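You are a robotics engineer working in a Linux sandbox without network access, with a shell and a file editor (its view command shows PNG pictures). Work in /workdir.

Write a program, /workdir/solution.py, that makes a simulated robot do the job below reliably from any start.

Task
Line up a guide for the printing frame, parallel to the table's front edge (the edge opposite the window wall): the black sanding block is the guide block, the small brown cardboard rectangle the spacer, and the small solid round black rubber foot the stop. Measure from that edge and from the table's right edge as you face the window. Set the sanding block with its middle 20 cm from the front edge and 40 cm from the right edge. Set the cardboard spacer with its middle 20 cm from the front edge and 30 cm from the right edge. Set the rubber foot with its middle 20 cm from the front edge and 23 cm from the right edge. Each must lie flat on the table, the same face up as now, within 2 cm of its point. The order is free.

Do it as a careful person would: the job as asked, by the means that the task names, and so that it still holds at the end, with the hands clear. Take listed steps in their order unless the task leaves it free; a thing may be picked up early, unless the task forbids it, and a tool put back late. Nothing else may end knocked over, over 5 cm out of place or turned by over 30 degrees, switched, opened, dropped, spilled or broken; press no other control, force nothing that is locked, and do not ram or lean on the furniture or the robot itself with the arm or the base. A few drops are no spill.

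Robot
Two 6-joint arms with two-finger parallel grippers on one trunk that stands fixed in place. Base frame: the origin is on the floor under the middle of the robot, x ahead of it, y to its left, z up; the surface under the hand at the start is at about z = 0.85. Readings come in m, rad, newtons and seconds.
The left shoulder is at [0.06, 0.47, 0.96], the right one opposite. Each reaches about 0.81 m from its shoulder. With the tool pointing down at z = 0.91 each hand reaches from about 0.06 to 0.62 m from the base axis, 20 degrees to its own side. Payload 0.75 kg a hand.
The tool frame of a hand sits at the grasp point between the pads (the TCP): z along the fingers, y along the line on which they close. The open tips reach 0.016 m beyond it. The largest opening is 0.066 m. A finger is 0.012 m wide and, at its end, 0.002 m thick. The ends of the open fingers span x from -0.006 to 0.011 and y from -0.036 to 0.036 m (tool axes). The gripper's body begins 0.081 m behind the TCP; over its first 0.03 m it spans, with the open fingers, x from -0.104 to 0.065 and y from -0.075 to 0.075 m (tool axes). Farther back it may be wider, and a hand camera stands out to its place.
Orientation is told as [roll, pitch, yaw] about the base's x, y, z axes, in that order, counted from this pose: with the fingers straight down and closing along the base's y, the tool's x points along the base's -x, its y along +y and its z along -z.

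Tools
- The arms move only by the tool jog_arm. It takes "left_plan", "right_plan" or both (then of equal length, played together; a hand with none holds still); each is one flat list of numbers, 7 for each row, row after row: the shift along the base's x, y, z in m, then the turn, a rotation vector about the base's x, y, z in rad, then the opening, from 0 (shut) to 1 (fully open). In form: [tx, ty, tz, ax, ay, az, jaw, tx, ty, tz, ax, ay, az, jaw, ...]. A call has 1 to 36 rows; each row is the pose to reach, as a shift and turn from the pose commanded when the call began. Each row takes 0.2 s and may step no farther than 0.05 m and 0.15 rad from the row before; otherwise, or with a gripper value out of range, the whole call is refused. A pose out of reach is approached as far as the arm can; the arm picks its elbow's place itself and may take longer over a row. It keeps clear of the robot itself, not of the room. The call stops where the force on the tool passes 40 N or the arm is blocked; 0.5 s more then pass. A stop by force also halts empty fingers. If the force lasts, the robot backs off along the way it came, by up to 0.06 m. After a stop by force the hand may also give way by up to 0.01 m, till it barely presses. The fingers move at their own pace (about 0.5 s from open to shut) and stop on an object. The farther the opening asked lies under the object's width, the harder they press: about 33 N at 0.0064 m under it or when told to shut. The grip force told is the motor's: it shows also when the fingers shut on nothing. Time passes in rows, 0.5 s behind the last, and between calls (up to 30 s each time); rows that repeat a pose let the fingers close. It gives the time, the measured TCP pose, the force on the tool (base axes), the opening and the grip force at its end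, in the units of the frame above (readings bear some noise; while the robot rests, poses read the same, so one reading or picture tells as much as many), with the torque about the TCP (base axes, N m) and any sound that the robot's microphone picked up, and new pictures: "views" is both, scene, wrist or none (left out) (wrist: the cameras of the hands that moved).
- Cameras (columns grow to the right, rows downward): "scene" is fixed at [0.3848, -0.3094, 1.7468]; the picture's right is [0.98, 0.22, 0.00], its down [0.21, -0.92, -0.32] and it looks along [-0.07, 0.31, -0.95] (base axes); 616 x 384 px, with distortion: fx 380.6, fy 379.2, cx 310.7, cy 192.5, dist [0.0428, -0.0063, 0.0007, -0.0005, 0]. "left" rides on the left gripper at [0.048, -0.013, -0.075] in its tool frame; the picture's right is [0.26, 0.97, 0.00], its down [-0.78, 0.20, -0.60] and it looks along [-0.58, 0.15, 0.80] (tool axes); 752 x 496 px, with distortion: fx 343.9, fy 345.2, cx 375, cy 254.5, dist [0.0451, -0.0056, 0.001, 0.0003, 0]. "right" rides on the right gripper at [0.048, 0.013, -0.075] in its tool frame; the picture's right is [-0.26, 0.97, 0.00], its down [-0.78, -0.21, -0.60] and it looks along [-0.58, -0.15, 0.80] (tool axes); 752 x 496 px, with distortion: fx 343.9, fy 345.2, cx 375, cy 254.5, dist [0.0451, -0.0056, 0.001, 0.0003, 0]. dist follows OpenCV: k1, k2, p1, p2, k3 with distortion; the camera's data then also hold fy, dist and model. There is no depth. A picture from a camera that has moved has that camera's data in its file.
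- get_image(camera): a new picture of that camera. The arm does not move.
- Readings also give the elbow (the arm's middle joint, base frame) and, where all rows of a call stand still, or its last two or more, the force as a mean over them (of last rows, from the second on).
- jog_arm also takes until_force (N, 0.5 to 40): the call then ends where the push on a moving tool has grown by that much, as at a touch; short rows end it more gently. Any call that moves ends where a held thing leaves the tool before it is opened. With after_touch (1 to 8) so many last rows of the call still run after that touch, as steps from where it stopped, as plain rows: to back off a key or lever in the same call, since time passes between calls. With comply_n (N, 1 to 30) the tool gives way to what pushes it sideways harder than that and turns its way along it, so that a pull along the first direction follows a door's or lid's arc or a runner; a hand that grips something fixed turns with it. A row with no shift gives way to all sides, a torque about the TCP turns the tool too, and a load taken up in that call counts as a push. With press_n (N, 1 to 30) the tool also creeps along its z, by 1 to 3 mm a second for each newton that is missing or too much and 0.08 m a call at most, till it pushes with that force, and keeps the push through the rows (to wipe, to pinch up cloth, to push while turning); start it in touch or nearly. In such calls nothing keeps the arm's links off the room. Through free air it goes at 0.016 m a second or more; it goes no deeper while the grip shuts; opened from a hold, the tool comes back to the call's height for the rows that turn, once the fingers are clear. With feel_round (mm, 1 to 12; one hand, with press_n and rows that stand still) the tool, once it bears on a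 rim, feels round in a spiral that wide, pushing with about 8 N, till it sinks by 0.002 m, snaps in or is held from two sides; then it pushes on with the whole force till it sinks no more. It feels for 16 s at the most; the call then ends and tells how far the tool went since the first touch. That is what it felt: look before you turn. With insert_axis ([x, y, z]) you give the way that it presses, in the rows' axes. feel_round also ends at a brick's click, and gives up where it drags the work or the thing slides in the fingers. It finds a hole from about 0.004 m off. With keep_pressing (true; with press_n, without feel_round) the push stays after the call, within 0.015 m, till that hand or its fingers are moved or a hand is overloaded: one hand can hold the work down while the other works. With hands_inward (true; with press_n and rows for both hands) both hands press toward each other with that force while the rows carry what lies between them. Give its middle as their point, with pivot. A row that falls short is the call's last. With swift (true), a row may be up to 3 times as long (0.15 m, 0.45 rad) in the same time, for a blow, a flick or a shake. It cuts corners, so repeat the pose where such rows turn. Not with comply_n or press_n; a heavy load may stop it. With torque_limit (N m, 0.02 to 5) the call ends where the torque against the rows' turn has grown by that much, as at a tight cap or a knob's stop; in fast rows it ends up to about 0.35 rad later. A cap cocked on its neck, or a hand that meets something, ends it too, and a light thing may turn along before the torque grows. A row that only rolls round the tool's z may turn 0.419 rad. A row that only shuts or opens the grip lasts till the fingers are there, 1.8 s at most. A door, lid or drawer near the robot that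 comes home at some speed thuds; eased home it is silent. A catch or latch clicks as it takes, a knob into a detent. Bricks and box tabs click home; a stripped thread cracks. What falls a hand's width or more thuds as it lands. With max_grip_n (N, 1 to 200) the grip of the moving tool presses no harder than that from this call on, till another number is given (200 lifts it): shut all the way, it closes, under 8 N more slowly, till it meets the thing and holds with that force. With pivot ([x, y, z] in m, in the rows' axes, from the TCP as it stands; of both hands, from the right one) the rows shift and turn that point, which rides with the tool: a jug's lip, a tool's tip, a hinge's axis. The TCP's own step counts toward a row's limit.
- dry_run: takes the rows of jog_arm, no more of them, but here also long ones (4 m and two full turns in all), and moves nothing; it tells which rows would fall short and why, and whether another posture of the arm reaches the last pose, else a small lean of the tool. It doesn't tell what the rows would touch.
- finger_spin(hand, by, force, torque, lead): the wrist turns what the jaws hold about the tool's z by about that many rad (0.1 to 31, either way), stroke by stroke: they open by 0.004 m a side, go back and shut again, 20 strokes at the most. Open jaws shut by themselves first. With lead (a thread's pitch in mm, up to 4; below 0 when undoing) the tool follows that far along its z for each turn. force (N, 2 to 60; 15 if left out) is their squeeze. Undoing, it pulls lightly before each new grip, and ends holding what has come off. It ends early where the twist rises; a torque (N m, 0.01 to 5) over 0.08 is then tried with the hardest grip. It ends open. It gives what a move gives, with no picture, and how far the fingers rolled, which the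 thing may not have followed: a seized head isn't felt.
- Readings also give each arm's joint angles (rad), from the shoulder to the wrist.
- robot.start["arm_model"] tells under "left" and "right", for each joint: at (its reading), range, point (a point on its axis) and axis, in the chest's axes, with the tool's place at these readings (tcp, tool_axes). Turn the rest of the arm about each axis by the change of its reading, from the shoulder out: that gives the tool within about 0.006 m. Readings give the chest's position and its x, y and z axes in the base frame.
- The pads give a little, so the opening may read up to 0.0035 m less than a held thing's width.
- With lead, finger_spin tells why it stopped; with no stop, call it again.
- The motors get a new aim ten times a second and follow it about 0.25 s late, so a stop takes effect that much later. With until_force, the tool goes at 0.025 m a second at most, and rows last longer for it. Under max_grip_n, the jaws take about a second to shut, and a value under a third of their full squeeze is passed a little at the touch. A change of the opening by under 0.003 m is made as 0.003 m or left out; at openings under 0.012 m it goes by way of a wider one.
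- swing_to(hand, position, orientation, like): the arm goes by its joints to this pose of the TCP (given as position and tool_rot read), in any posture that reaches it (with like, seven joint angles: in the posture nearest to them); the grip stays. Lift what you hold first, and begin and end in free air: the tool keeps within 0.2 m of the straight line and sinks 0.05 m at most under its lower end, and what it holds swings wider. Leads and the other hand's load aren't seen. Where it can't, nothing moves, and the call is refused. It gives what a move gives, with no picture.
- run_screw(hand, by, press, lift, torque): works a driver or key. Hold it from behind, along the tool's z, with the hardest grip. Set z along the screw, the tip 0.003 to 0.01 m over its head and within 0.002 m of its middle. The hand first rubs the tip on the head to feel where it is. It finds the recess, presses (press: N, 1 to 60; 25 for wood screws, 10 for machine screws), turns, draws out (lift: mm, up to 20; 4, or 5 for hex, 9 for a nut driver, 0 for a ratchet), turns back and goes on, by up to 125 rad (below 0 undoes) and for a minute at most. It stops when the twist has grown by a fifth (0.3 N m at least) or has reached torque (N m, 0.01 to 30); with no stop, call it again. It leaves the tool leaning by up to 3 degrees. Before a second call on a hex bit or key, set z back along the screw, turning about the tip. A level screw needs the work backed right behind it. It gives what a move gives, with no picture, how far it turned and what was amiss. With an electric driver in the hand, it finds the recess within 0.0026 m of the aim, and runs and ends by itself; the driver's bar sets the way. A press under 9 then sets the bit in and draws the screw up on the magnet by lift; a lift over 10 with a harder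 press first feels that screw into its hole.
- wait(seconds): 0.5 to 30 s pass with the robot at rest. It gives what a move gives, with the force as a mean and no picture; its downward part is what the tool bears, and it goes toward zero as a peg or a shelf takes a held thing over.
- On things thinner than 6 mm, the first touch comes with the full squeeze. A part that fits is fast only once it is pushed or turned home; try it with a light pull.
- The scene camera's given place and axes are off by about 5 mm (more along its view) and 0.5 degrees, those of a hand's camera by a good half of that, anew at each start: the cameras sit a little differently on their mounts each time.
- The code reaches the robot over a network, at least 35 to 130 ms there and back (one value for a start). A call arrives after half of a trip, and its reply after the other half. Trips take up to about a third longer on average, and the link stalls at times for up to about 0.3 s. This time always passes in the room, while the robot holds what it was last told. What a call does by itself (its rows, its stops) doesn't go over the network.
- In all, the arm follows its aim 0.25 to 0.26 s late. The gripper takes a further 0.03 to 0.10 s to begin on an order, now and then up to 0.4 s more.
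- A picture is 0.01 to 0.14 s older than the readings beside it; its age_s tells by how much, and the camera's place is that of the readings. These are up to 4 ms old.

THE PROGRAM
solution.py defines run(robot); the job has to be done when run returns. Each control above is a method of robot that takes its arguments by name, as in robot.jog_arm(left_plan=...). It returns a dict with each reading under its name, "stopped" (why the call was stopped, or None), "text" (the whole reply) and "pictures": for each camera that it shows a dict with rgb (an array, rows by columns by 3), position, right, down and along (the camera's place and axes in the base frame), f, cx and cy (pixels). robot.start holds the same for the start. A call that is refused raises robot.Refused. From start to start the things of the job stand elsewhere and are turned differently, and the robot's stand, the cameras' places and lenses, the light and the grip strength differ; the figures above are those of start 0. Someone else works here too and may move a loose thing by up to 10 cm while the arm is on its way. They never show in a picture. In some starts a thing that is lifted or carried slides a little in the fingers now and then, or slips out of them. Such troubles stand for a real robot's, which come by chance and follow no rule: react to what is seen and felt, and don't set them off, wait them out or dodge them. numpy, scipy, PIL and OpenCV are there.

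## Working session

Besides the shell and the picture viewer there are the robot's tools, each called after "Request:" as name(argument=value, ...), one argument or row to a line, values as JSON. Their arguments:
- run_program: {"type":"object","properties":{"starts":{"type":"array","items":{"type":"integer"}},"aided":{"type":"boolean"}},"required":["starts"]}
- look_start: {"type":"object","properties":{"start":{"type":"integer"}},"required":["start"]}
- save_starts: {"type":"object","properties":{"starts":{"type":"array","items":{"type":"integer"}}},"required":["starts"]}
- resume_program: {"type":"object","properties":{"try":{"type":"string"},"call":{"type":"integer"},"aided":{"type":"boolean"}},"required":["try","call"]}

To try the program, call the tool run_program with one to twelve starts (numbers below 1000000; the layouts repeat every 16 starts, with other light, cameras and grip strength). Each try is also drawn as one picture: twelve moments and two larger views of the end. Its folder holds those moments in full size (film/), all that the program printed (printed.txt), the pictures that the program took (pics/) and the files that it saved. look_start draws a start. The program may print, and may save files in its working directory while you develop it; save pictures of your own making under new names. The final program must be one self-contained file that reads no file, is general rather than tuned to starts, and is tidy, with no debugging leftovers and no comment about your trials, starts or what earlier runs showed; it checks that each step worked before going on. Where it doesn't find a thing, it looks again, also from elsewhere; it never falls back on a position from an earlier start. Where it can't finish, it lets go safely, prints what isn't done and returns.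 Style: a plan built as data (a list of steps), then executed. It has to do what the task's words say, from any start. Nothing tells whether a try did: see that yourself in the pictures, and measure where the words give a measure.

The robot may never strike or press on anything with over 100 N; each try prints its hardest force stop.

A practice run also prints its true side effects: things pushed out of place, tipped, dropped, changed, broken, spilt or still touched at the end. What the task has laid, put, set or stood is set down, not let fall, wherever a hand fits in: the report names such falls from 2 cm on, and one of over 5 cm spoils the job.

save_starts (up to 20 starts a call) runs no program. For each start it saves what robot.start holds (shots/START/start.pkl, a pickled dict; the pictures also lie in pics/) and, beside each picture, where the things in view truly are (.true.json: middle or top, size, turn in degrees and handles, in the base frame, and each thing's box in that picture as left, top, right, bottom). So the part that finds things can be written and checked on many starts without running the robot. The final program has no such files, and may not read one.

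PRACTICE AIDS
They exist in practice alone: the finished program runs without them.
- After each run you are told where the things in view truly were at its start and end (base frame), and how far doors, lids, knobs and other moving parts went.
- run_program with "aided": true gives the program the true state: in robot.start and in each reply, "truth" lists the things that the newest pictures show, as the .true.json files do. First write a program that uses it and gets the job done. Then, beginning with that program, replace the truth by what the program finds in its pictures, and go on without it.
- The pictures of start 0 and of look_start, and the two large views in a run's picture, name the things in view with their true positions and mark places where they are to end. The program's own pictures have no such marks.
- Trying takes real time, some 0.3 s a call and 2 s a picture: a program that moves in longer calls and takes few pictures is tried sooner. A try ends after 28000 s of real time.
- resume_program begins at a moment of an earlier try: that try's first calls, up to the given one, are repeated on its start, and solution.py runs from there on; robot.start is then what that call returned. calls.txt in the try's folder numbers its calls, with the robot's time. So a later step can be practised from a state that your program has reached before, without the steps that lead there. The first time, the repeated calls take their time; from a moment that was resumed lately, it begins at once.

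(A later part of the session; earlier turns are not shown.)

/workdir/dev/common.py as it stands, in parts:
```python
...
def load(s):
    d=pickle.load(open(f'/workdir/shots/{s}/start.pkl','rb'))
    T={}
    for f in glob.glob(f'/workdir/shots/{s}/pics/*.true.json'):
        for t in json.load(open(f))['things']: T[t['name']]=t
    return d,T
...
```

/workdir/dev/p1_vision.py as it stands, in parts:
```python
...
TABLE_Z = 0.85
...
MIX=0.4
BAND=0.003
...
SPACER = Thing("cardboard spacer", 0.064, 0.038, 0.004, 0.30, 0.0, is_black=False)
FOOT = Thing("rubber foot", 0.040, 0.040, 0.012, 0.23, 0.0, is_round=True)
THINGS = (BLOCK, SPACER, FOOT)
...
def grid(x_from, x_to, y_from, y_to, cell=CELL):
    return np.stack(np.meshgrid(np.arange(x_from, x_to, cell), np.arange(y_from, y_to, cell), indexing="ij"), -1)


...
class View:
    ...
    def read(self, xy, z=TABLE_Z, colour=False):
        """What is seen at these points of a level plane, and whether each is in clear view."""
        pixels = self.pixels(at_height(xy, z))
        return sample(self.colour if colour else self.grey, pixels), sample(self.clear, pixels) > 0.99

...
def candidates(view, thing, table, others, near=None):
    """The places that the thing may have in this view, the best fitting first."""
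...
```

View /workdir/dev/a.png

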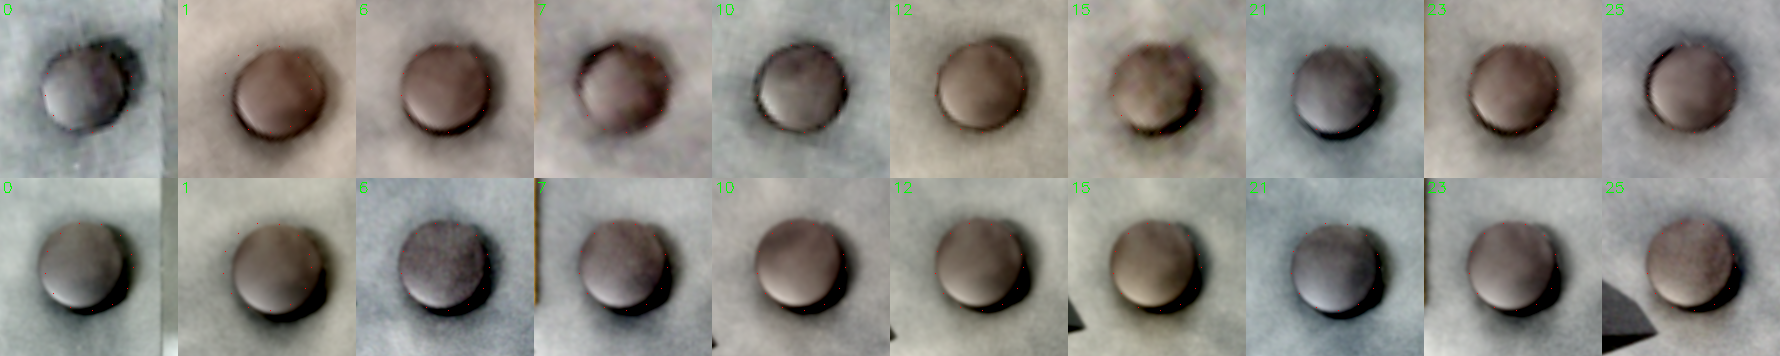

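```bash
cd /workdir; ls -la . dev runs | head -100; cat dev/p1_vision.py
```

```text
.:
total 32
drwxr-xr-x  7 agent agent 4096 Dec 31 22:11 .
drwxr-xr-x 22 root  root  4096 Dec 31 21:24 ..
drwxr-xr-x  2 agent agent 4096 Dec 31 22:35 dev
drwxr-xr-x  2 agent agent 4096 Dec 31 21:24 pics
drwxr-xr-x 26 agent agent 4096 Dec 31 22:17 runs
drwxr-xr-x 78 agent agent 4096 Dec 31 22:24 shots
-rw-r--r--  1 agent agent 1575 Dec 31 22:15 solution.py
drwxr-xr-x  3 agent agent 4096 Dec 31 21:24 start0

dev:
total 757964
drwxr-xr-x 2 agent agent     4096 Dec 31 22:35 .
drwxr-xr-x 7 agent agent     4096 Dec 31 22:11 ..
-rw-r--r-- 1 agent agent   716281 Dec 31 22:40 a.png
-rw-r--r-- 1 agent agent     1703 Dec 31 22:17 common.py
-rw-r--r-- 1 agent agent     1764 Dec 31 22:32 mk_views.py
-rw-r--r-- 1 agent agent    22318 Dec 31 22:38 p1_vision.py
-rw-r--r-- 1 agent agent     5101 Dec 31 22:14 reg0.py
-rw-r--r-- 1 agent agent  2429352 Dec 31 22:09 sc0.png
-rw-r--r-- 1 agent agent  2347903 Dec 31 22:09 sc1.png
-rw-r--r-- 1 agent agent  2414421 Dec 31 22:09 sc2.png
-rw-r--r-- 1 agent agent  2590755 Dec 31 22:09 sc3.png
-rw-r--r-- 1 agent agent      563 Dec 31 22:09 show.py
-rw-r--r-- 1 agent agent     1410 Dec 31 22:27 t1.py
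-rw-r--r-- 1 agent agent      843 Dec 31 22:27 t2.py
-rw-r--r-- 1 agent agent     1436 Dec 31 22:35 t3.py
-rw-r--r-- 1 agent agent  3255278 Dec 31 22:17 top.png
-rw-r--r-- 1 agent agent 34575658 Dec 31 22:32 view0.pkl
-rw-r--r-- 1 agent agent 34574906 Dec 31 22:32 view1.pkl
-rw-r--r-- 1 agent agent 34574906 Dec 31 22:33 view10.pkl
-rw-r--r-- 1 agent agent 34574910 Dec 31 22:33 view11.pkl
-rw-r--r-- 1 agent agent 34574906 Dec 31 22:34 view12.pkl
-rw-r--r-- 1 agent agent 34575658 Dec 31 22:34 view13.pkl
-rw-r--r-- 1 agent agent 34575283 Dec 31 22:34 view14.pkl
-rw-r--r-- 1 agent agent 34575658 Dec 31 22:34 view15.pkl
-rw-r--r-- 1 agent agent 34575283 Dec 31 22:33 view2.pkl
-rw-r--r-- 1 agent agent 34575283 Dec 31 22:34 view21.pkl
-rw-r--r-- 1 agent agent 34575283 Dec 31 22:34 view23.pkl
-rw-r--r-- 1 agent agent 34575283 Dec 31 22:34 view25.pkl
-rw-r--r-- 1 agent agent 34575281 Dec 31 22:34 view26.pkl
-rw-r--r-- 1 agent agent 34575658 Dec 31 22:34 view29.pkl
-rw-r--r-- 1 agent agent 34574906 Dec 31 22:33 view3.pkl
-rw-r--r-- 1 agent agent 34575432 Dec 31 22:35 view31.pkl
-rw-r--r-- 1 agent agent 34575283 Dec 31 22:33 view4.pkl
-rw-r--r-- 1 agent agent 34575658 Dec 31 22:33 view5.pkl
-rw-r--r-- 1 agent agent 34574906 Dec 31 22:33 view6.pkl
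-rw-r--r-- 1 agent agent 34575283 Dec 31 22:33 view7.pkl
-rw-r--r-- 1 agent agent 34575283 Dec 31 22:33 view8.pkl
-rw-r--r-- 1 agent agent 34575283 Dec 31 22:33 view9.pkl
-rw-r--r-- 1 agent agent  1596098 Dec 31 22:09 wr.png

runs:
total 104
drwxr-xr-x 26 agent agent 4096 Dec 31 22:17 .
drwxr-xr-x  7 agent agent 4096 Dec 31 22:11 ..
drwxr-xr-x  4 agent agent 4096 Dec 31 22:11 002_start0
drwxr-xr-x  4 agent agent 4096 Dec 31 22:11 002_start5
drwxr-xr-x  4 agent agent 4096 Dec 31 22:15 003_start0
drwxr-xr-x  4 agent agent 4096 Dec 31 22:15 003_start1
drwxr-xr-x  4 agent agent 4096 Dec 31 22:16 003_start10
drwxr-xr-x  4 agent agent 4096 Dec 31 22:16 003_start11
drwxr-xr-x  4 agent agent 4096 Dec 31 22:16 003_start2
drwxr-xr-x  4 agent agent 4096 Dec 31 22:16 003_start3
drwxr-xr-x  4 agent agent 4096 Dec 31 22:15 003_start4
drwxr-xr-x  4 agent agent 4096 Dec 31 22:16 003_start5
drwxr-xr-x  4 agent agent 4096 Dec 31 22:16 003_start6
drwxr-xr-x  4 agent agent 4096 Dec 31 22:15 003_start7
drwxr-xr-x  4 agent agent 4096 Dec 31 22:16 003_start8
drwxr-xr-x  4 agent agent 4096 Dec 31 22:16 003_start9
drwxr-xr-x  4 agent agent 4096 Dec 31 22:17 004_start12
drwxr-xr-x  4 agent agent 4096 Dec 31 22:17 004_start13
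drwxr-xr-x  4 agent agent 4096 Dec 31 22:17 004_start14
drwxr-xr-x  4 agent agent 4096 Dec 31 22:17 004_start15
drwxr-xr-x  4 agent agent 4096 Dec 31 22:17 004_start21
drwxr-xr-x  4 agent agent 4096 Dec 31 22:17 004_start23
drwxr-xr-x  4 agent agent 4096 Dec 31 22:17 004_start25
drwxr-xr-x  4 agent agent 4096 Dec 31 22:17 004_start26
drwxr-xr-x  4 agent agent 4096 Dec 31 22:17 004_start29
drwxr-xr-x  4 agent agent 4096 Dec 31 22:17 004_start31
"""Lines up a sanding block, a cardboard spacer and a rubber foot along the table's front edge.

All places are measured in the frame of the fixed scene camera. The hands' own readings are off
by some millimetres and degrees, so each picture of a hand camera is matched to the mottling of
the table top as the scene camera saw it, which tells where that hand truly is.
"""
import copy
import itertools
from dataclasses import dataclass, replace

import cv2
import numpy as np
from scipy.spatial.transform import Rotation

TABLE_Z = 0.85
CELL = 0.002                       # side of a cell in a top view of the table
WORK_AREA = (0.10, 0.72, -0.56, 0.60)  # x from, x to, y from, y to
FROM_FRONT = 0.20
EDGE_STRENGTH = 3.0
LEAST_FIT = 0.6
FAINT_SLOPE = 12.0
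SHARP=0.1
MIX=0.4
BAND=0.003
WRONG=0.4
INSET=0.001


@dataclass(frozen=True)
class Thing:
    name: str
    length: float
    width: float
    height: float
    from_right: float   # its point, measured from the table's right edge
    goal_yaw: float     # the way its length is to lie: 0 points away from the front edge
    is_round: bool = False
    is_black: bool = True


BLOCK = Thing("sanding block", 0.098, 0.046, 0.040, 0.40, np.pi / 2)
SPACER = Thing("cardboard spacer", 0.064, 0.038, 0.004, 0.30, 0.0, is_black=False)
FOOT = Thing("rubber foot", 0.040, 0.040, 0.012, 0.23, 0.0, is_round=True)
THINGS = (BLOCK, SPACER, FOOT)


# ---------------------------------------------------------------- geometry

def direction(angle):
    return np.stack([np.cos(angle), np.sin(angle)], -1)


def wrap(angle, period=2 * np.pi):
    return (angle + period / 2) % period - period / 2


def at_height(xy, z):
    xy = np.asarray(xy, float)
    return np.concatenate([xy, np.broadcast_to(z, xy.shape[:-1])[..., None]], -1)


def grid(x_from, x_to, y_from, y_to, cell=CELL):
    return np.stack(np.meshgrid(np.arange(x_from, x_to, cell), np.arange(y_from, y_to, cell), indexing="ij"), -1)


def turned(points, angle):
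    c, s = np.cos(angle), np.sin(angle)
    x, y = points[..., 0], points[..., 1]
    return np.stack([c * x - s * y, s * x + c * y], -1)


@dataclass(frozen=True, eq=False)
class Place:
    """Where a thing lies: its middle and the direction of its length."""
    xy: np.ndarray
    yaw: float = 0.0


def distance_to(thing, place, points):
    """How far points on the table are from the thing's footprint (negative inside it)."""
    local = turned(points - place.xy, -place.yaw)
    if thing.is_round:
        return np.linalg.norm(local, axis=-1) - thing.width / 2
    beyond = np.abs(local) - (thing.length / 2, thing.width / 2)
    return np.linalg.norm(np.maximum(beyond, 0), axis=-1) + np.minimum(beyond.max(-1), 0)


def outline(thing, per_part=6):
    """Points and outward normals of the thing's footprint, in eight parts."""
    share = (np.arange(per_part) + 0.5) / per_part
    if thing.is_round:
        normals = direction((np.arange(8)[:, None] + share) * np.pi / 4)
        return normals * (thing.width / 2 - INSET), normals
    half = np.array([thing.length, thing.width]) / 2 - INSET * thing.is_black
    normals = np.repeat(direction(np.arange(4) * np.pi / 2), 2, 0)[:, None]
    along = turned(normals, np.pi / 2) * (np.tile([-1, 1], 4)[:, None] * share)[..., None]
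    return normals * half + along * (half - 0.004), np.broadcast_to(normals, along.shape)


@dataclass(frozen=True)
class Table:
    """The table's front and right edge, as offsets along its own axes, and its turn."""
    yaw: float
    front: float
    right: float

    def inside_by(self, points):
        return (turned(points, -self.yaw) - (self.front, self.right)).min(-1)

    def point(self, from_front, from_right):
        return turned(np.array([self.front + from_front, self.right + from_right]), self.yaw)

    def goal(self, thing):
        return Place(self.point(FROM_FRONT, thing.from_right), self.yaw + thing.goal_yaw)


# ---------------------------------------------------------------- pictures

def blur(image, sigma):
    return cv2.GaussianBlur(image.astype(np.float32), (0, 0), sigma)


def masked_blur(image, mask, sigma):
    return blur(image * mask, sigma) / (blur(mask, sigma) + 1e-4)


def grown(mask, cells):
    disc = cv2.getStructuringElement(cv2.MORPH_ELLIPSE, (2 * cells + 1, 2 * cells + 1))
    return cv2.dilate(mask.astype(np.uint8), disc) > 0


def sample(image, pixels):
    """The image's values at pixel positions of any shape; zero outside the image."""
    flat = pixels.reshape(-1, 2).astype(np.float32)
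    rows = np.concatenate([flat, np.zeros((-len(flat) % 1024, 2), np.float32)]).reshape(-1, 1024, 2)
    values = cv2.remap(image, rows, None, cv2.INTER_LINEAR)
    return values.reshape(-1, *image.shape[2:])[:len(flat)].reshape(*pixels.shape[:-1], *image.shape[2:])


class View:
    """The mean of some pictures from one place, in log brightness, with their camera."""

    def __init__(self, pictures):
        camera = pictures[-1]
        self.position = np.array(camera["position"], float)
        self.axes = np.column_stack([camera["right"], camera["down"], camera["along"]])
        self.focal = np.array([camera["f"], camera.get("fy", camera["f"])])
        self.centre = np.array([camera["cx"], camera["cy"]])
        self.lens = np.array(camera.get("dist", np.zeros(5)), float)
        rgb = np.mean([np.asarray(p["rgb"], np.float32) for p in pictures], 0)
        pixel_size = (self.position[2] - TABLE_Z) / self.focal[0]
        self.colour = np.log(blur(rgb, np.clip(0.0007 / pixel_size, 0.4, 2.0)) + 4)
        self.grey = self.colour.mean(-1)
        self.clear = np.pad(np.ones(np.subtract(self.grey.shape, 6), np.float32), 3)

    def moved(self, offset, tcp):
        view = copy.copy(self)
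        view.position = tcp + offset.turn.apply(self.position - tcp) + offset.shift
        view.axes = offset.turn.as_matrix() @ self.axes
        return view

    def pixels(self, points):
        local = (points - self.position) @ self.axes
        x, y = np.moveaxis(local[..., :2] / np.maximum(local[..., 2:], 1e-3), -1, 0)
        k1, k2, p1, p2, k3 = self.lens
        r2 = np.minimum(x * x + y * y, 3.0)
        radial = 1 + r2 * (k1 + r2 * (k2 + r2 * k3))
        bent = np.stack([x * radial + 2 * p1 * x * y + p2 * (r2 + 2 * x * x),
                         y * radial + 2 * p2 * x * y + p1 * (r2 + 2 * y * y)], -1)
        return np.clip(bent * self.focal + self.centre, -9999, 9999)

    def hide(self, corners):
        """Marks the part of the picture that a convex body covers."""
        local = (corners - self.position) @ self.axes
        pixels = local[:, :2] / np.maximum(local[:, 2:], 0.002) * self.focal + self.centre
        cv2.fillConvexPoly(self.clear, cv2.convexHull(pixels.astype(np.int32)), 0)

    def without(self, is_hidden):
        """This view with those parts of the table plane left out that a test picks, or seen too flat."""
        rows, columns = self.grey.shape
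        pixels = np.stack(np.meshgrid(np.arange(columns), np.arange(rows)), -1).astype(np.float32)
        matrix = np.array([[self.focal[0], 0, self.centre[0]], [0, self.focal[1], self.centre[1]], [0, 0, 1]])
        flat = cv2.undistortPoints(pixels.reshape(-1, 1, 2), matrix, self.lens).reshape(rows, columns, 2)
        rays = at_height(flat, 1.0) @ self.axes.T
        ground = self.position[:2] + rays[..., :2] * (TABLE_Z - self.position[2]) / np.minimum(rays[..., 2:], -1e-3)
        view = copy.copy(self)
        view.clear = self.clear * (self.sees_well(ground, 2.2) & ~is_hidden(ground))
        return view

    def read(self, xy, z=TABLE_Z, colour=False):
        """What is seen at these points of a level plane, and whether each is in clear view."""
        pixels = self.pixels(at_height(xy, z))
        return sample(self.colour if colour else self.grey, pixels), sample(self.clear, pixels) > 0.99

    def sees_well(self, xy, slope=1.6):
        """Whether these points are seen steeply enough to be measured."""
        return np.linalg.norm(xy - self.position[:2], axis=-1) < slope * (self.position[2] - TABLE_Z)


# ---------------------------------------------------------------- the table's edges

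def line_strengths(view, points, usable):
    """For each row of a grid on the table, how clearly a straight edge runs along it."""
    colour, clear = view.read(points, colour=True)
    step = np.linalg.norm(cv2.blur(np.gradient(colour, axis=0), (15, 1)), axis=-1)
    usable = usable & clear & view.sees_well(points)
    usable = cv2.erode(usable.astype(np.uint8), np.ones((5, 15), np.uint8)) > 0
    counts = usable.sum(1)
    if (counts * CELL >= 0.07).sum() < 10:
        return np.zeros(len(points))
    ranked = np.sort(np.where(usable, step, np.inf), 1)
    along_most = ranked[np.arange(len(points)), counts * 2 // 5]
    return np.where(counts * CELL >= 0.07, along_most / np.median(step[usable]), 0)


def first_edge(strengths):
    """The row, with its fraction, of the last clear edge: the first as seen from the table."""
    for row in range(len(strengths) - 5, 0, -1):
        before, peak, after = strengths[row - 1:row + 2]
        if peak > max(EDGE_STRENGTH, before, after, 2 * strengths[row + 4]) and strengths[row - 1:row + 5].all():
            return row + 0.5 * (before - after) / (before - 2 * peak + after - 1e-9)
    return None


def find_front_edge(view):
    """The turn of the table and the offset of its front edge, or None."""
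    points = grid(0.08, 0.44, -0.24, 0.40)

    def strengths(yaw):
        return line_strengths(view, turned(points, yaw), np.True_)

    yaw = 0.0
    for turns in (np.arange(-12, 12.1, 0.75), np.arange(-0.6, 0.61, 0.15)):
        yaw = max(yaw + np.radians(turns), key=lambda a: (strengths(a) ** 2).sum())
    row = first_edge(strengths(yaw))
    return None if row is None else (float(yaw), points[0, 0, 0] + row * CELL)


def find_right_edge(view, table, places):
    """The offset of the table's right edge, square to the front edge, or None."""
    points = grid(table.front + 0.01, table.front + 0.32, -0.65, -0.05).transpose(1, 0, 2)
    sightings = []
    for skew in np.radians(np.arange(-1.5, 1.6, 0.5)):
        pivot = np.array([table.front + FROM_FRONT, 0])
        sheared = points + (points - pivot)[..., :1] * (0, skew)
        on_table = turned(sheared, table.yaw)
        strengths = line_strengths(view, on_table, ~covered(view, on_table, places, 0.012))
        row = first_edge(strengths)
        if row is not None:
            sightings.append((strengths[round(row)], points[0, 0, 1] + row * CELL))
    return max(sightings)[1] if sightings else None


def covered(view, points, places, margin):
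    """Which points of the table top lie near a thing or are hidden behind one."""
    hidden = np.zeros(points.shape[:-1], bool)
    for thing, place in places.items():
        for height in (0, thing.height / 2, thing.height):
            share = height / (view.position[2] - TABLE_Z)
            hidden |= distance_to(thing, place, points + share * (view.position[:2] - points)) < margin
    return hidden


# ---------------------------------------------------------------- the things

def part_scores(across, energy, sign):
    """Rates parts of an outline by how much of the brightness slope there runs square to them.

    sign tells whether it should get brighter outward (1), darker (-1) or either (0).
    """
    share = np.sqrt(0.02 + across ** 2 / (energy + FAINT_SLOPE ** 2))
    return np.where(across * sign < 0, WRONG * share, share)


def rim_sign(thing, steepness):
    """How the brightness changes outward over the top's rim, by how far its side faces the camera."""
    if not thing.is_black:
        return -1
    return np.where(steepness * thing.height > BAND, -1, int(thing.is_round))


def rough_places(view, thing, points, allowed, count=8):
    """Places on a grid where the outline of the thing's top face fits best."""
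    grey, clear = view.read(points, TABLE_Z + thing.height)
    clear = ~grown(~clear, 1)
    pad = int(thing.length / CELL)
    rows, columns = grey.shape
    slope_x, slope_y = (np.pad(slope * clear, pad) for slope in np.gradient(blur(grey, 0.7), CELL))
    energy = slope_x ** 2 + slope_y ** 2
    to_camera = ((view.position[:2] - points) / (view.position[2] - TABLE_Z)).astype(np.float32)

    def score_of(rim, normals):
        windows = [np.s_[i:i + rows, j:j + columns] for i, j in np.rint(rim / CELL).astype(int) + pad]
        across = sum(slope_x[w] * x + slope_y[w] * y for w, (x, y) in zip(windows, normals.astype(np.float32)))
        sign = rim_sign(thing, to_camera @ normals.mean(0).astype(np.float32))
        scores = part_scores(across / len(rim), sum(energy[w] for w in windows) / len(rim), sign).astype(np.float32)
        return scores + cv2.dilate(scores, np.ones((3, 3), np.uint8))

    rim, normals = outline(thing)
    best, best_yaw = np.zeros(grey.shape), np.zeros(grey.shape)
    for yaw in [0.0] if thing.is_round else np.radians(np.arange(-90, 90, 6)):
        score = sum(map(score_of, turned(rim, yaw), turned(normals, yaw)))
        best_yaw[score > best] = yaw
        best = np.maximum(best, score)
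    best[~(allowed & clear)] = 0
    found = []
    while len(found) < count and best.any():
        cell = np.unravel_index(best.argmax(), best.shape)
        found.append(Place(points[cell], best_yaw[cell]))
        best[np.linalg.norm(points - points[cell], axis=-1) < 0.012] = 0
    return found


def outline_fit(view, thing, xy, yaw, probe=0.0018):
    """How well the thing's outline fits the picture at each of several places, from 0 to 1."""
    rim, normals = outline(thing, 10)
    rim = xy[:, None, None] + turned(rim, yaw[:, None, None])
    normals = turned(normals, yaw[:, None, None])
    probes = rim + probe * np.stack([turned(normals, quarter * np.pi / 2) for quarter in range(4)])
    steepness = ((view.position[:2] - rim) * normals).sum(-1).mean(-1) / (view.position[2] - TABLE_Z)

    def scores(z, sign):
        grey, clear = view.read(probes, z)
        across, along = (grey[:2] - grey[2:]) / (2 * probe)
        square = part_scores(across.mean(-1), (across ** 2 + along ** 2).mean(-1), sign)
        sharp = 1 + SHARP * np.tanh(np.abs(across.mean(-1)) / 200)
        return np.where(clear.all((0, -1)), square * sharp, 0.35)

    top = scores(TABLE_Z + thing.height, rim_sign(thing, steepness))
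    bottom = scores(TABLE_Z, 1 if thing.is_black else -1)
    return (top + MIX * np.clip(steepness * thing.height / BAND, 0, 1) * (bottom - top)).mean(-1)


def refined(view, thing, place):
    """The best fitting place near a rough one, and its fit."""
    for step in (0.002, 0.001, 0.0005):
        turns = [0.0] if thing.is_round else np.arange(-2, 3) * step * 20
        tries = np.array(list(itertools.product(*[np.arange(-2, 3) * step] * 2, turns))) + (*place.xy, place.yaw)
        fits = outline_fit(view, thing, tries[:, :2], tries[:, 2])
        place = Place(tries[fits.argmax(), :2], float(tries[fits.argmax(), 2]))
    return fits.max(), place


def face_of(view, thing, place):
    """The colour of the thing's top face over that of the table around it, and its unevenness."""
    points = place.xy + grid(-0.1, 0.1, -0.1, 0.1, 0.003)
    distance = distance_to(thing, place, points)
    colour, clear = view.read(points, TABLE_Z + thing.height, colour=True)
    face, around = colour[clear & (distance < -0.005)], colour[clear & (distance > 0.008) & (distance < 0.04)]
    if len(face) < 0.6 * (distance < -0.005).sum() or len(around) < 20:
        return np.zeros(3), np.inf
    return np.median(face, 0) - np.median(around, 0), face.mean(-1).std()


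def looks_like(view, thing, place):
    colour, unevenness = face_of(view, thing, place)
    if thing.is_black:
        return colour.mean() < 0.25 and unevenness < 0.25
    return colour.mean() > 0.3 and colour[0] - colour[2] > 0.08 and unevenness < 0.25


def candidates(view, thing, table, others, near=None):
    """The places that the thing may have in this view, the best fitting first."""
    taller = {other: place for other, place in others.items() if other.height > thing.height}
    view = view.without(lambda ground: (table.inside_by(ground) < 0.004) | covered(view, ground, taller, 0.002))
    points = grid(*WORK_AREA) if near is None else near + grid(-0.21, 0.21, -0.21, 0.21)
    grey, clear = view.read(points, TABLE_Z + thing.height)
    if not clear.any():
        return []
    brightness = masked_blur(grey, clear, 4) - np.median(grey[clear])
    allowed = (table.inside_by(points) > 0.005) & (brightness < 0.5 if thing.is_black else brightness > 0.15)
    for other, place in others.items():
        allowed &= distance_to(other, place, points) > thing.width / 2 - 0.008
    if near is not None:
        allowed &= np.linalg.norm(points - near, axis=-1) < 0.15
    fits = [refined(view, thing, place) for place in rough_places(view, thing, points, allowed)]
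    return sorted([(fit, place) for fit, place in fits if looks_like(view, thing, place)], key=lambda pair: -pair[0])


# ---------------------------------------------------------------- where a hand truly is

def mottling(grey, mask, fine=1.0, coarse=6.0):
    """The table top's pattern, freed from glare and shade and brought to even contrast."""
    x, y = np.meshgrid(*[np.linspace(-1, 1, n, dtype=np.float32) for n in grey.shape], indexing="ij")
    terms = np.stack([np.ones_like(x), x, y, x * x, x * y, y * y], -1)
    inside = terms[mask].astype(float)
    grey = grey - terms @ np.linalg.lstsq(inside.T @ inside, inside.T @ grey[mask], rcond=None)[0]
    pattern = (masked_blur(grey, mask, fine) - masked_blur(grey, mask, coarse)) * mask
    contrast = np.sqrt(np.maximum(masked_blur(pattern ** 2, mask, 3 * coarse), 0))
    return np.clip(pattern / (contrast + 0.003), -2.5, 2.5).astype(np.float32)


@dataclass(frozen=True, eq=False)
class Offset:
    """How a hand's true pose differs from its reading: a turn about the TCP and a shift."""
    turn: Rotation = Rotation.identity()
    shift: np.ndarray = (0.0, 0.0, 0.0)


class TableTop:
    """The bare table top as the scene camera saw it, and where other things lie on it."""

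    def __init__(self, view, table, places):
        self.points = grid(*WORK_AREA)
        colour, seen = view.read(self.points, colour=True)
        self.grey = colour.mean(-1)
        seen &= (table.inside_by(self.points) > 0.012) & ~covered(view, self.points, places, 0.012)
        bright = seen & (self.grey > np.median(self.grey[seen]) + 0.5)
        sharp = np.hypot(*np.gradient(self.grey)) > 0.15
        self.clutter = np.zeros(seen.shape, np.uint8)
        rims = cv2.findContours(grown(bright & sharp, 3).astype(np.uint8), cv2.RETR_EXTERNAL, cv2.CHAIN_APPROX_SIMPLE)[0]
        for rim in rims:
            if cv2.contourArea(rim) > 150:
                cv2.fillConvexPoly(self.clutter, cv2.convexHull(rim), 1)
        self.bare = seen & ~grown(self.clutter, 12)

    def match(self, view, tcp, guess, places, is_close):
        """The likeness of a hand camera's view to the table top, and the offset that gives it.

        A guess that is close is only polished and is trusted in part; else all offsets are tried.
        """
        near = view.sees_well(self.points, 1.8)
        if (near & self.bare).sum() < 2000:
            return 0.0, guess
        rows, columns = np.nonzero(near)
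        window = np.s_[rows.min():rows.max() + 1, columns.min():columns.max() + 1]
        points, grey = self.points[window], self.grey[window]
        bare = (self.bare & near)[window] & ~covered(view.moved(guess, tcp), points, places, 0.012)
        starts = [guess]
        if not is_close:
            starts += self._guesses(view, tcp, points[::2, ::2], blur(grey, 0.8)[::2, ::2], bare[::2, ::2], guess)
        spread = np.repeat((0.02, 0.004) if is_close else (0.1, 0.03), 3)
        matches = [self._polish(view, tcp, points, grey, bare, start, guess, spread) for start in starts]
        return max(matches, key=lambda match: match[0])

    @staticmethod
    def _guesses(view, tcp, points, grey, bare, guess, reach=10):
        known = np.pad(mottling(grey, bare, 0.7, 3.0), reach)
        guesses = []
        for angles in itertools.product(*[np.arange(-2, 3) * 0.05] * 2, np.arange(-2, 3) * 0.065):
            turn = Rotation.from_rotvec(angles)
            seen, clear = view.moved(Offset(turn, guess.shift), tcp).read(points)
            mask = clear & bare
            likeness = cv2.matchTemplate(known, mottling(seen, mask, 0.7, 3.0), cv2.TM_CCORR) / (mask.sum() + 200)
            cell = np.array(np.unravel_index(likeness.argmax(), likeness.shape))
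            guesses.append((likeness.max(), Offset(turn, guess.shift + at_height((cell - reach) * 2 * CELL, 0))))
        return [offset for _, offset in sorted(guesses, key=lambda pair: -pair[0])[:3]]

    @staticmethod
    def _polish(view, tcp, points, grey, bare, offset, guess, spread):
        for _ in range(25):
            moved = view.moved(offset, tcp)
            seen, clear = moved.read(points)
            mask = clear & bare
            ours, known = mottling(seen, mask), mottling(grey, mask)
            mask = ~grown(~mask, 1)
            if mask.sum() < 1500:
                return 0.0, guess
            slope = np.stack(np.gradient((ours + known) / 2, CELL), -1)[mask]
            spots = at_height(points[mask], TABLE_Z)
            rays = spots - moved.position
            by_shift = np.column_stack([slope, -(slope * rays[:, :2]).sum(1) / rays[:, 2]])
            jacobian = np.hstack([np.cross(spots - tcp - offset.shift, by_shift), by_shift])
            weighted = jacobian.T / (40 * (0.3 + blur((ours - known) ** 2, 4)[mask]))
            strayed = np.r_[(offset.turn * guess.turn.inv()).as_rotvec(), np.subtract(offset.shift, guess.shift)]
            step = 1.5 * np.linalg.solve(weighted @ jacobian + np.diag(spread ** -2),
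                                         weighted @ (ours - known)[mask] - strayed / spread ** 2)
            offset = Offset(Rotation.from_rotvec(step[:3]) * offset.turn, offset.shift + step[3:])
            if np.abs(step[:3]).max() < 3e-4:
                break
        if offset.turn.magnitude() > 0.25 or np.linalg.norm(offset.shift) > 0.06:
            return 0.0, guess
        return float(np.corrcoef(ours[mask], known[mask])[0, 1]), offset
```

```bash
cd /workdir; cat dev/common.py; echo ------; cat dev/mk_views.py; echo ------; cat dev/t3.py; echo ------; cat solution.py
```

```text
import pickle, json, glob, cv2, numpy as np
def load(s):
    d=pickle.load(open(f'/workdir/shots/{s}/start.pkl','rb'))
    T={}
    for f in glob.glob(f'/workdir/shots/{s}/pics/*.true.json'):
        for t in json.load(open(f))['things']: T[t['name']]=t
    return d,T
def project(p,P):
    P=np.asarray(P,float); d=P-np.asarray(p['position'])
    z=d@np.asarray(p['along']); x=d@np.asarray(p['right'])/z; y=d@np.asarray(p['down'])/z
    k1,k2,p1,p2,k3=p['dist']; r2=x*x+y*y; g=1+k1*r2+k2*r2*r2+k3*r2**3
    xd=x*g+2*p1*x*y+p2*(r2+2*x*x); yd=y*g+p1*(r2+2*y*y)+2*p2*x*y
    u=p['f']*xd+p['cx']; v=p['fy']*yd+p['cy']
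    bad=(z<0.01)|(r2>3)
    return np.stack([np.where(bad,-99,u),np.where(bad,-99,v)],-1)
def topview(p,x0,x1,y0,y1,res,z=0.85):
    xs=np.arange(x1,x0,-res); ys=np.arange(y1,y0,-res)
    X,Y=np.meshgrid(xs,ys,indexing='ij')
    uv=project(p,np.stack([X,Y,np.full_like(X,z)],-1)).astype(np.float32)
    return cv2.remap(p['rgb'],uv[...,0],uv[...,1],cv2.INTER_CUBIC)
def stretch(im,lo=0.45,hi=1.6):
    g=im.mean(2); m=np.median(g[g>0])
    return np.clip((im.astype(np.float32)/m-lo)/(hi-lo)*255,0,255).astype(np.uint8)
def dataset():
    import re
    out=[]
    for f in sorted(glob.glob('/workdir/runs/00[34]_start*/log.pkl'),key=lambda f:int(re.search(r'start(\d+)',f)[1])):
        out.append((int(re.search(r'start(\d+)',f)[1]),f))
    return out
def read(f):
    L=pickle.load(open(f,'rb')); T={}
    for tag,r in L[:4]:
        for t in r.get('truth',[]) or []: T[t['name']]=t
    pics=[r['pictures']['scene'] for tag,r in L if tag=='scene' and 'scene' in r.get('pictures',{})]
    p=dict(pics[0]); p['rgb']=np.mean([q['rgb'].astype(np.float32) for q in pics],0)
    return p,T,L
------
import sys,time; sys.path.insert(0,'/workdir/dev')
from common import *
from p1_vision import *
np.set_printoptions(precision=1,suppress=True,linewidth=200)
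D=np.diag([-1.,1,-1])
def hand_view(r,h):
    v=View([r['pictures'][h]]); R=Rotation.from_euler('xyz',r[h+'_tool_rot']).as_matrix()@D; tcp=np.array(r[h+'_position']); gap=r[h+'_finger_gap']
    for sg in(-1,1):
        v.hide(np.array([[x,sg*(gap/2+y),z] for z,xs,ys in((0.02,(-.009,.014),(-.003,.006)),(-0.055,(-.018,.036),(-.003,.035))) for x in xs for y in ys])@R.T+tcp)
    return v,tcp
out=[]
for s,f in dataset():
    p,T,L=read(f); v=View([p]); c=T['work table']['centre']; fx=c[0]-0.665; ry=c[1]-0.766
    yaw,front=find_front_edge(v); tb=Table(yaw,front,-1.0)
    sp=candidates(v,SPACER,tb,{})[0][1]; right=find_right_edge(v,tb,{SPACER:sp}); tb=Table(yaw,front,right)
    tru=lambda th:Place(sp.xy+turned(np.array(T[th.name]['centre'][:2])-T[SPACER.name]['centre'][:2],yaw),th.goal_yaw+yaw)
    places={th:tru(th) for th in THINGS}; top=TableTop(v,tb,places)
    item=dict(s=s,scene=v,table=tb,places=places,wrist={},T=T); cal={h:Offset() for h in('left','right')}; line=''
    for tag,r in L[4:]:
        for h in r.get('pictures',{}):
            w,tcp=hand_view(r,h); t0=time.time()
            like,o=top.match(w,tcp,cal[h],places,tag in('rubber foot','cardboard spacer')); cal[h]=o; turn,shift=o.turn,np.array(o.shift)
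            w=w.moved(o,tcp); w.colour=w.colour.astype(np.float32); item['wrist'][tag]=w
            line+=' | %.2f %s'%(like,np.degrees(turn.as_rotvec()))
            if tag=='edge':
                e=find_right_edge(w,tb,places); line+=' edge %s'%(None if e is None else round((e-right)*1000,1))
    print(s,line); pickle.dump(item,open(f'/workdir/dev/view{s}.pkl','wb'))
------
import sys,time; sys.path.insert(0,'/workdir/dev')
from common import *
from p1_vision import *
import p1_vision as V
np.set_printoptions(precision=2,suppress=True,linewidth=200)
for a in sys.argv[1:]:
    k,v=a.split('='); setattr(V,k,float(v))
R={}
for s,f in dataset():
    it=pickle.load(open(f'/workdir/dev/view{s}.pkl','rb')); P={th:[q for t,q in it['places'].items() if t.name==th.name][0] for th in THINGS}
    for i,th in enumerate((SPACER,FOOT,BLOCK)):
        for kind,v in(('scene',it['scene']),('wrist',it['wrist'][th.name])):
            others={t:P[t] for t in ((SPACER,FOOT,BLOCK)[:i] if kind=='scene' else THINGS) if t!=th}
            c=candidates(v,th,it['table'],others,None if kind=='scene' else P[th].xy)
            good=[a for a in c if np.linalg.norm(a[1].xy-P[th].xy)<0.009]; bad=[a for a in c if np.linalg.norm(a[1].xy-P[th].xy)>=0.009]
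            g=good[0] if good else (0,P[th]); b=bad[0][0] if bad else 0
            if g[0]-b<0.05: print('  !',s,th.name,kind,'%.2f %.2f'%(g[0],b),(bad[0][1].xy-P[th].xy)*1000 if bad else None)
            R.setdefault((th.name,kind),[]).append([g[0],b,g[0]-b,*(g[1].xy-P[th].xy)*1000,0 if th.is_round else np.degrees(wrap(g[1].yaw-P[th].yaw,np.pi))])
for k,r in R.items():
    r=np.array(r); print(k,'good min %.2f med %.2f bad max %.2f margin min %.2f'%(r[:,0].min(),np.median(r[:,0]),r[:,1].max(),r[:,2].min()),'err mean',r[:,3:].mean(0),'max',np.abs(r[:,3:]).max(0))
------
import numpy as np, pickle
from scipy.spatial.transform import Rotation as Rot
LOG=[]
def run(robot):
    st=dict(robot.start); T={}
    def keep(tag,r):
        st.update({k:v for k,v in r.items() if k!='pictures'})
        for t in r.get('truth',[]) or []: T[t['name']]=t
        LOG.append((tag,r)); return r
    def rows(h,p,rpy,jaw,n=None):
        d=np.array(p)-st[h+'_position']
        w=(Rot.from_euler('xyz',rpy)*Rot.from_euler('xyz',st[h+'_tool_rot']).inv()).as_rotvec()
        m=int(max(1,np.ceil(np.linalg.norm(d)/0.035),np.ceil(np.linalg.norm(w)/0.12))) if n is None else n
        return [float(v) for i in list(range(1,m+1))+[m] for v in (*(d*i/m),*(w*i/m),jaw)]
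    def go(tag,h,p,rpy,jaw=1,n=None,**k):
        k.setdefault('views','none')
        return keep(tag,robot.jog_arm(**{h+'_plan':rows(h,p,rpy,jaw,n)},**k))
    keep('scene',robot.jog_arm(left_plan=rows('left',[0.30,0.58,1.08],[0,0,0],1,18),right_plan=rows('right',[0.27,-0.60,1.08],[0,0,0],1,18),views='none'))
    for i in range(3): keep('scene',robot.get_image(camera='scene'))
    go('edge','right',[0.28,-0.26,1.05],[0,0,0],views='wrist')
    c=T['rubber foot']['centre']
    go('rubber foot','right',[c[0]-0.025,c[1]-0.015,0.95],[0,-0.0,0.6],views='wrist')
    c=T['cardboard spacer']['centre']
    go('cardboard spacer','right',[c[0]-0.04,c[1]-0.02,0.95],[0,-0.2,0],views='wrist')
    go('park','right',[0.27,-0.6,1.08],[0,0,0])
    c=T['sanding block']['centre']
    go('sanding block','left',[c[0],c[1]+0.04,0.97],[0,-0.1,-1.57],views='wrist')
    pickle.dump(LOG,open('log.pkl','wb'))
```

```bash
cd /workdir/dev; cp p1_vision.py p1_old.py; python - <<'E'
import re
s=open('p1_vision.py').read()
s=s.replace("""    return np.where(steepness * thing.height > BAND, -1, int(thing.is_round))
""","""    if thing.is_round:
        return np.where(steepness > NEAR, -1, np.where(steepness < FAR, 1, 0))
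    return np.where(steepness * thing.height > BAND, -1, 0)
""")
s=s.replace("""    return (top + MIX * np.clip(steepness * thing.height / BAND, 0, 1) * (bottom - top)).mean(-1)
""","""    if thing.is_round:
        return (top + RMIX * np.clip(steepness / RS, 0, 1) * (bottom - top)).mean(-1)
    return (top + MIX * np.clip(steepness * thing.height / BAND, 0, 1) * (bottom - top)).mean(-1)
""")
s=s.replace("INSET=0.001\n","INSET=0.001\nNEAR=0.1\nFAR=-0.1\nRMIX=0.4\nRS=0.15\n")
open('p1_vision.py','w').write(s)
t=open('t3.py').read()
t=t.replace("        for kind,v in","        if th is not FOOT: continue\n        for kind,v in")
open('t3f.py','w').write(t)
E
(time python t3f.py) 2>&1 | tail -12 &
python t3f.py NEAR=9 FAR=0.1 RMIX=1.0 RS=0.1 > /tmp/o2.txt; wait; echo; cat /tmp/o2.txt
```

```text
  ! 12 rubber foot scene 0.00 0.75 [ 4.5 -9. ]
('rubber foot', 'scene') good min 0.00 med 0.88 bad max 0.75 margin min -0.75 err mean [-1.01  0.3   0.  ] max [3.88 6.16 0.  ]
('rubber foot', 'wrist') good min 0.80 med 0.88 bad max 0.69 margin min 0.13 err mean [-1.82  1.05  0.  ] max [4.5 5.  0. ]

real	0m9.678s
user	0m8.241s
sys	0m0.998s

  ! 0 rubber foot scene 0.77 0.73 [-23.97 317.91]
  ! 1 rubber foot scene 0.74 0.75 [ -3.38 -16.16]
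  ! 1 rubber foot wrist 0.75 0.77 [ -6.5 -15.5]
  ! 6 rubber foot scene 0.76 0.74 [ 28.21 158.17]
  ! 12 rubber foot scene 0.68 0.77 [ 5.  -9.5]
  ! 12 rubber foot wrist 0.79 0.76 [ -3. -10.]
  ! 21 rubber foot scene 0.81 0.80 [ -8.22 245.92]
('rubber foot', 'scene') good min 0.68 med 0.89 bad max 0.80 margin min -0.09 err mean [-1.31  0.3   0.  ] max [5.38 6.09 0.  ]
('rubber foot', 'wrist') good min 0.75 med 0.83 bad max 0.77 margin min -0.02 err mean [-2.09 -0.66  0.  ] max [5. 4. 0.]
```

```bash
cd /workdir/dev; cat > t4.py <<'E'
import sys,time; sys.path.insert(0,'/workdir/dev')
from common import *
from p1_vision import *
tiles=[]
for s in (12,10,25,1,0,6):
    it=pickle.load(open(f'/workdir/dev/view{s}.pkl','rb')); P={th:[q for t,q in it['places'].items() if t.name==th.name][0] for th in THINGS}
    col=[]
    for v in (it['scene'],it['wrist'][FOOT.name]):
        c=candidates(v,FOOT,it['table'],{SPACER:P[SPACER]},P[FOOT].xy)
        pts=P[FOOT].xy+grid(-.05,.05,-.05,.05,0.0004)
        g,_=v.read(pts,TABLE_Z+0.012,colour=True); g=np.exp(g-np.median(g))
        im=np.ascontiguousarray(np.clip((g-0.3)/1.2*255,0,255).astype(np.uint8)[...,::-1])
        cv2.circle(im,(125,125),50,(0,255,0),1)
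        q=((c[0][1].xy-P[FOOT].xy)/0.0004+125).astype(int); cv2.circle(im,(int(q[1]),int(q[0])),50,(0,0,255),1)
        col.append(im)
    tiles.append(np.vstack(col))
cv2.imwrite('a.png',np.hstack(tiles))
E
python t4.py
```

```text
(no output)
```

View /workdir/dev/a.png

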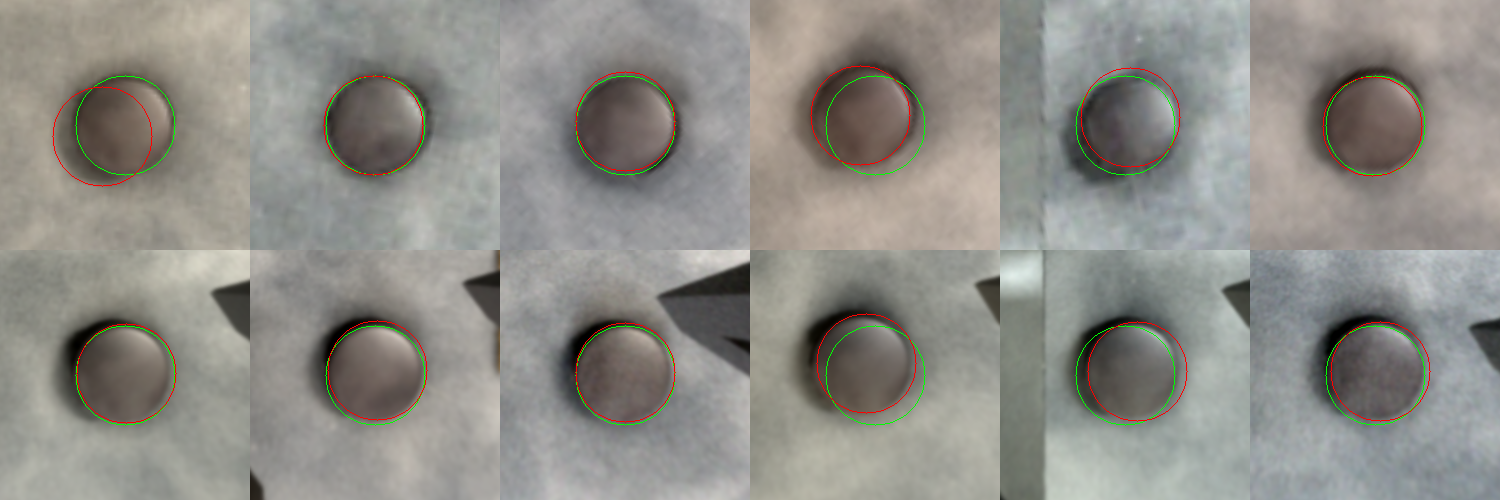

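```bash
cd /workdir/dev; cat > t4.py <<'E'
import sys,time; sys.path.insert(0,'/workdir/dev')
from common import *
from p1_vision import *
tiles=[]
for s in (12,10,25,1,0,6,21,3,4,7):
    it=pickle.load(open(f'/workdir/dev/view{s}.pkl','rb')); P={th:[q for t,q in it['places'].items() if t.name==th.name][0] for th in THINGS}
    col=[]
    for v in (it['scene'],it['wrist'][FOOT.name]):
        pts=P[FOOT].xy+grid(-.06,.06,-.06,.06,0.0008)
        g,_=v.read(pts,TABLE_Z+0.012,colour=True); g=g[...,0]-g[...,1]; g=g-np.median(g)
        col.append(np.clip(g/0.12*128+128,0,255).astype(np.uint8))
    tiles.append(np.vstack(col))
cv2.imwrite('a.png',np.hstack(tiles))
E
python t4.py
```

```text
(no output)
```

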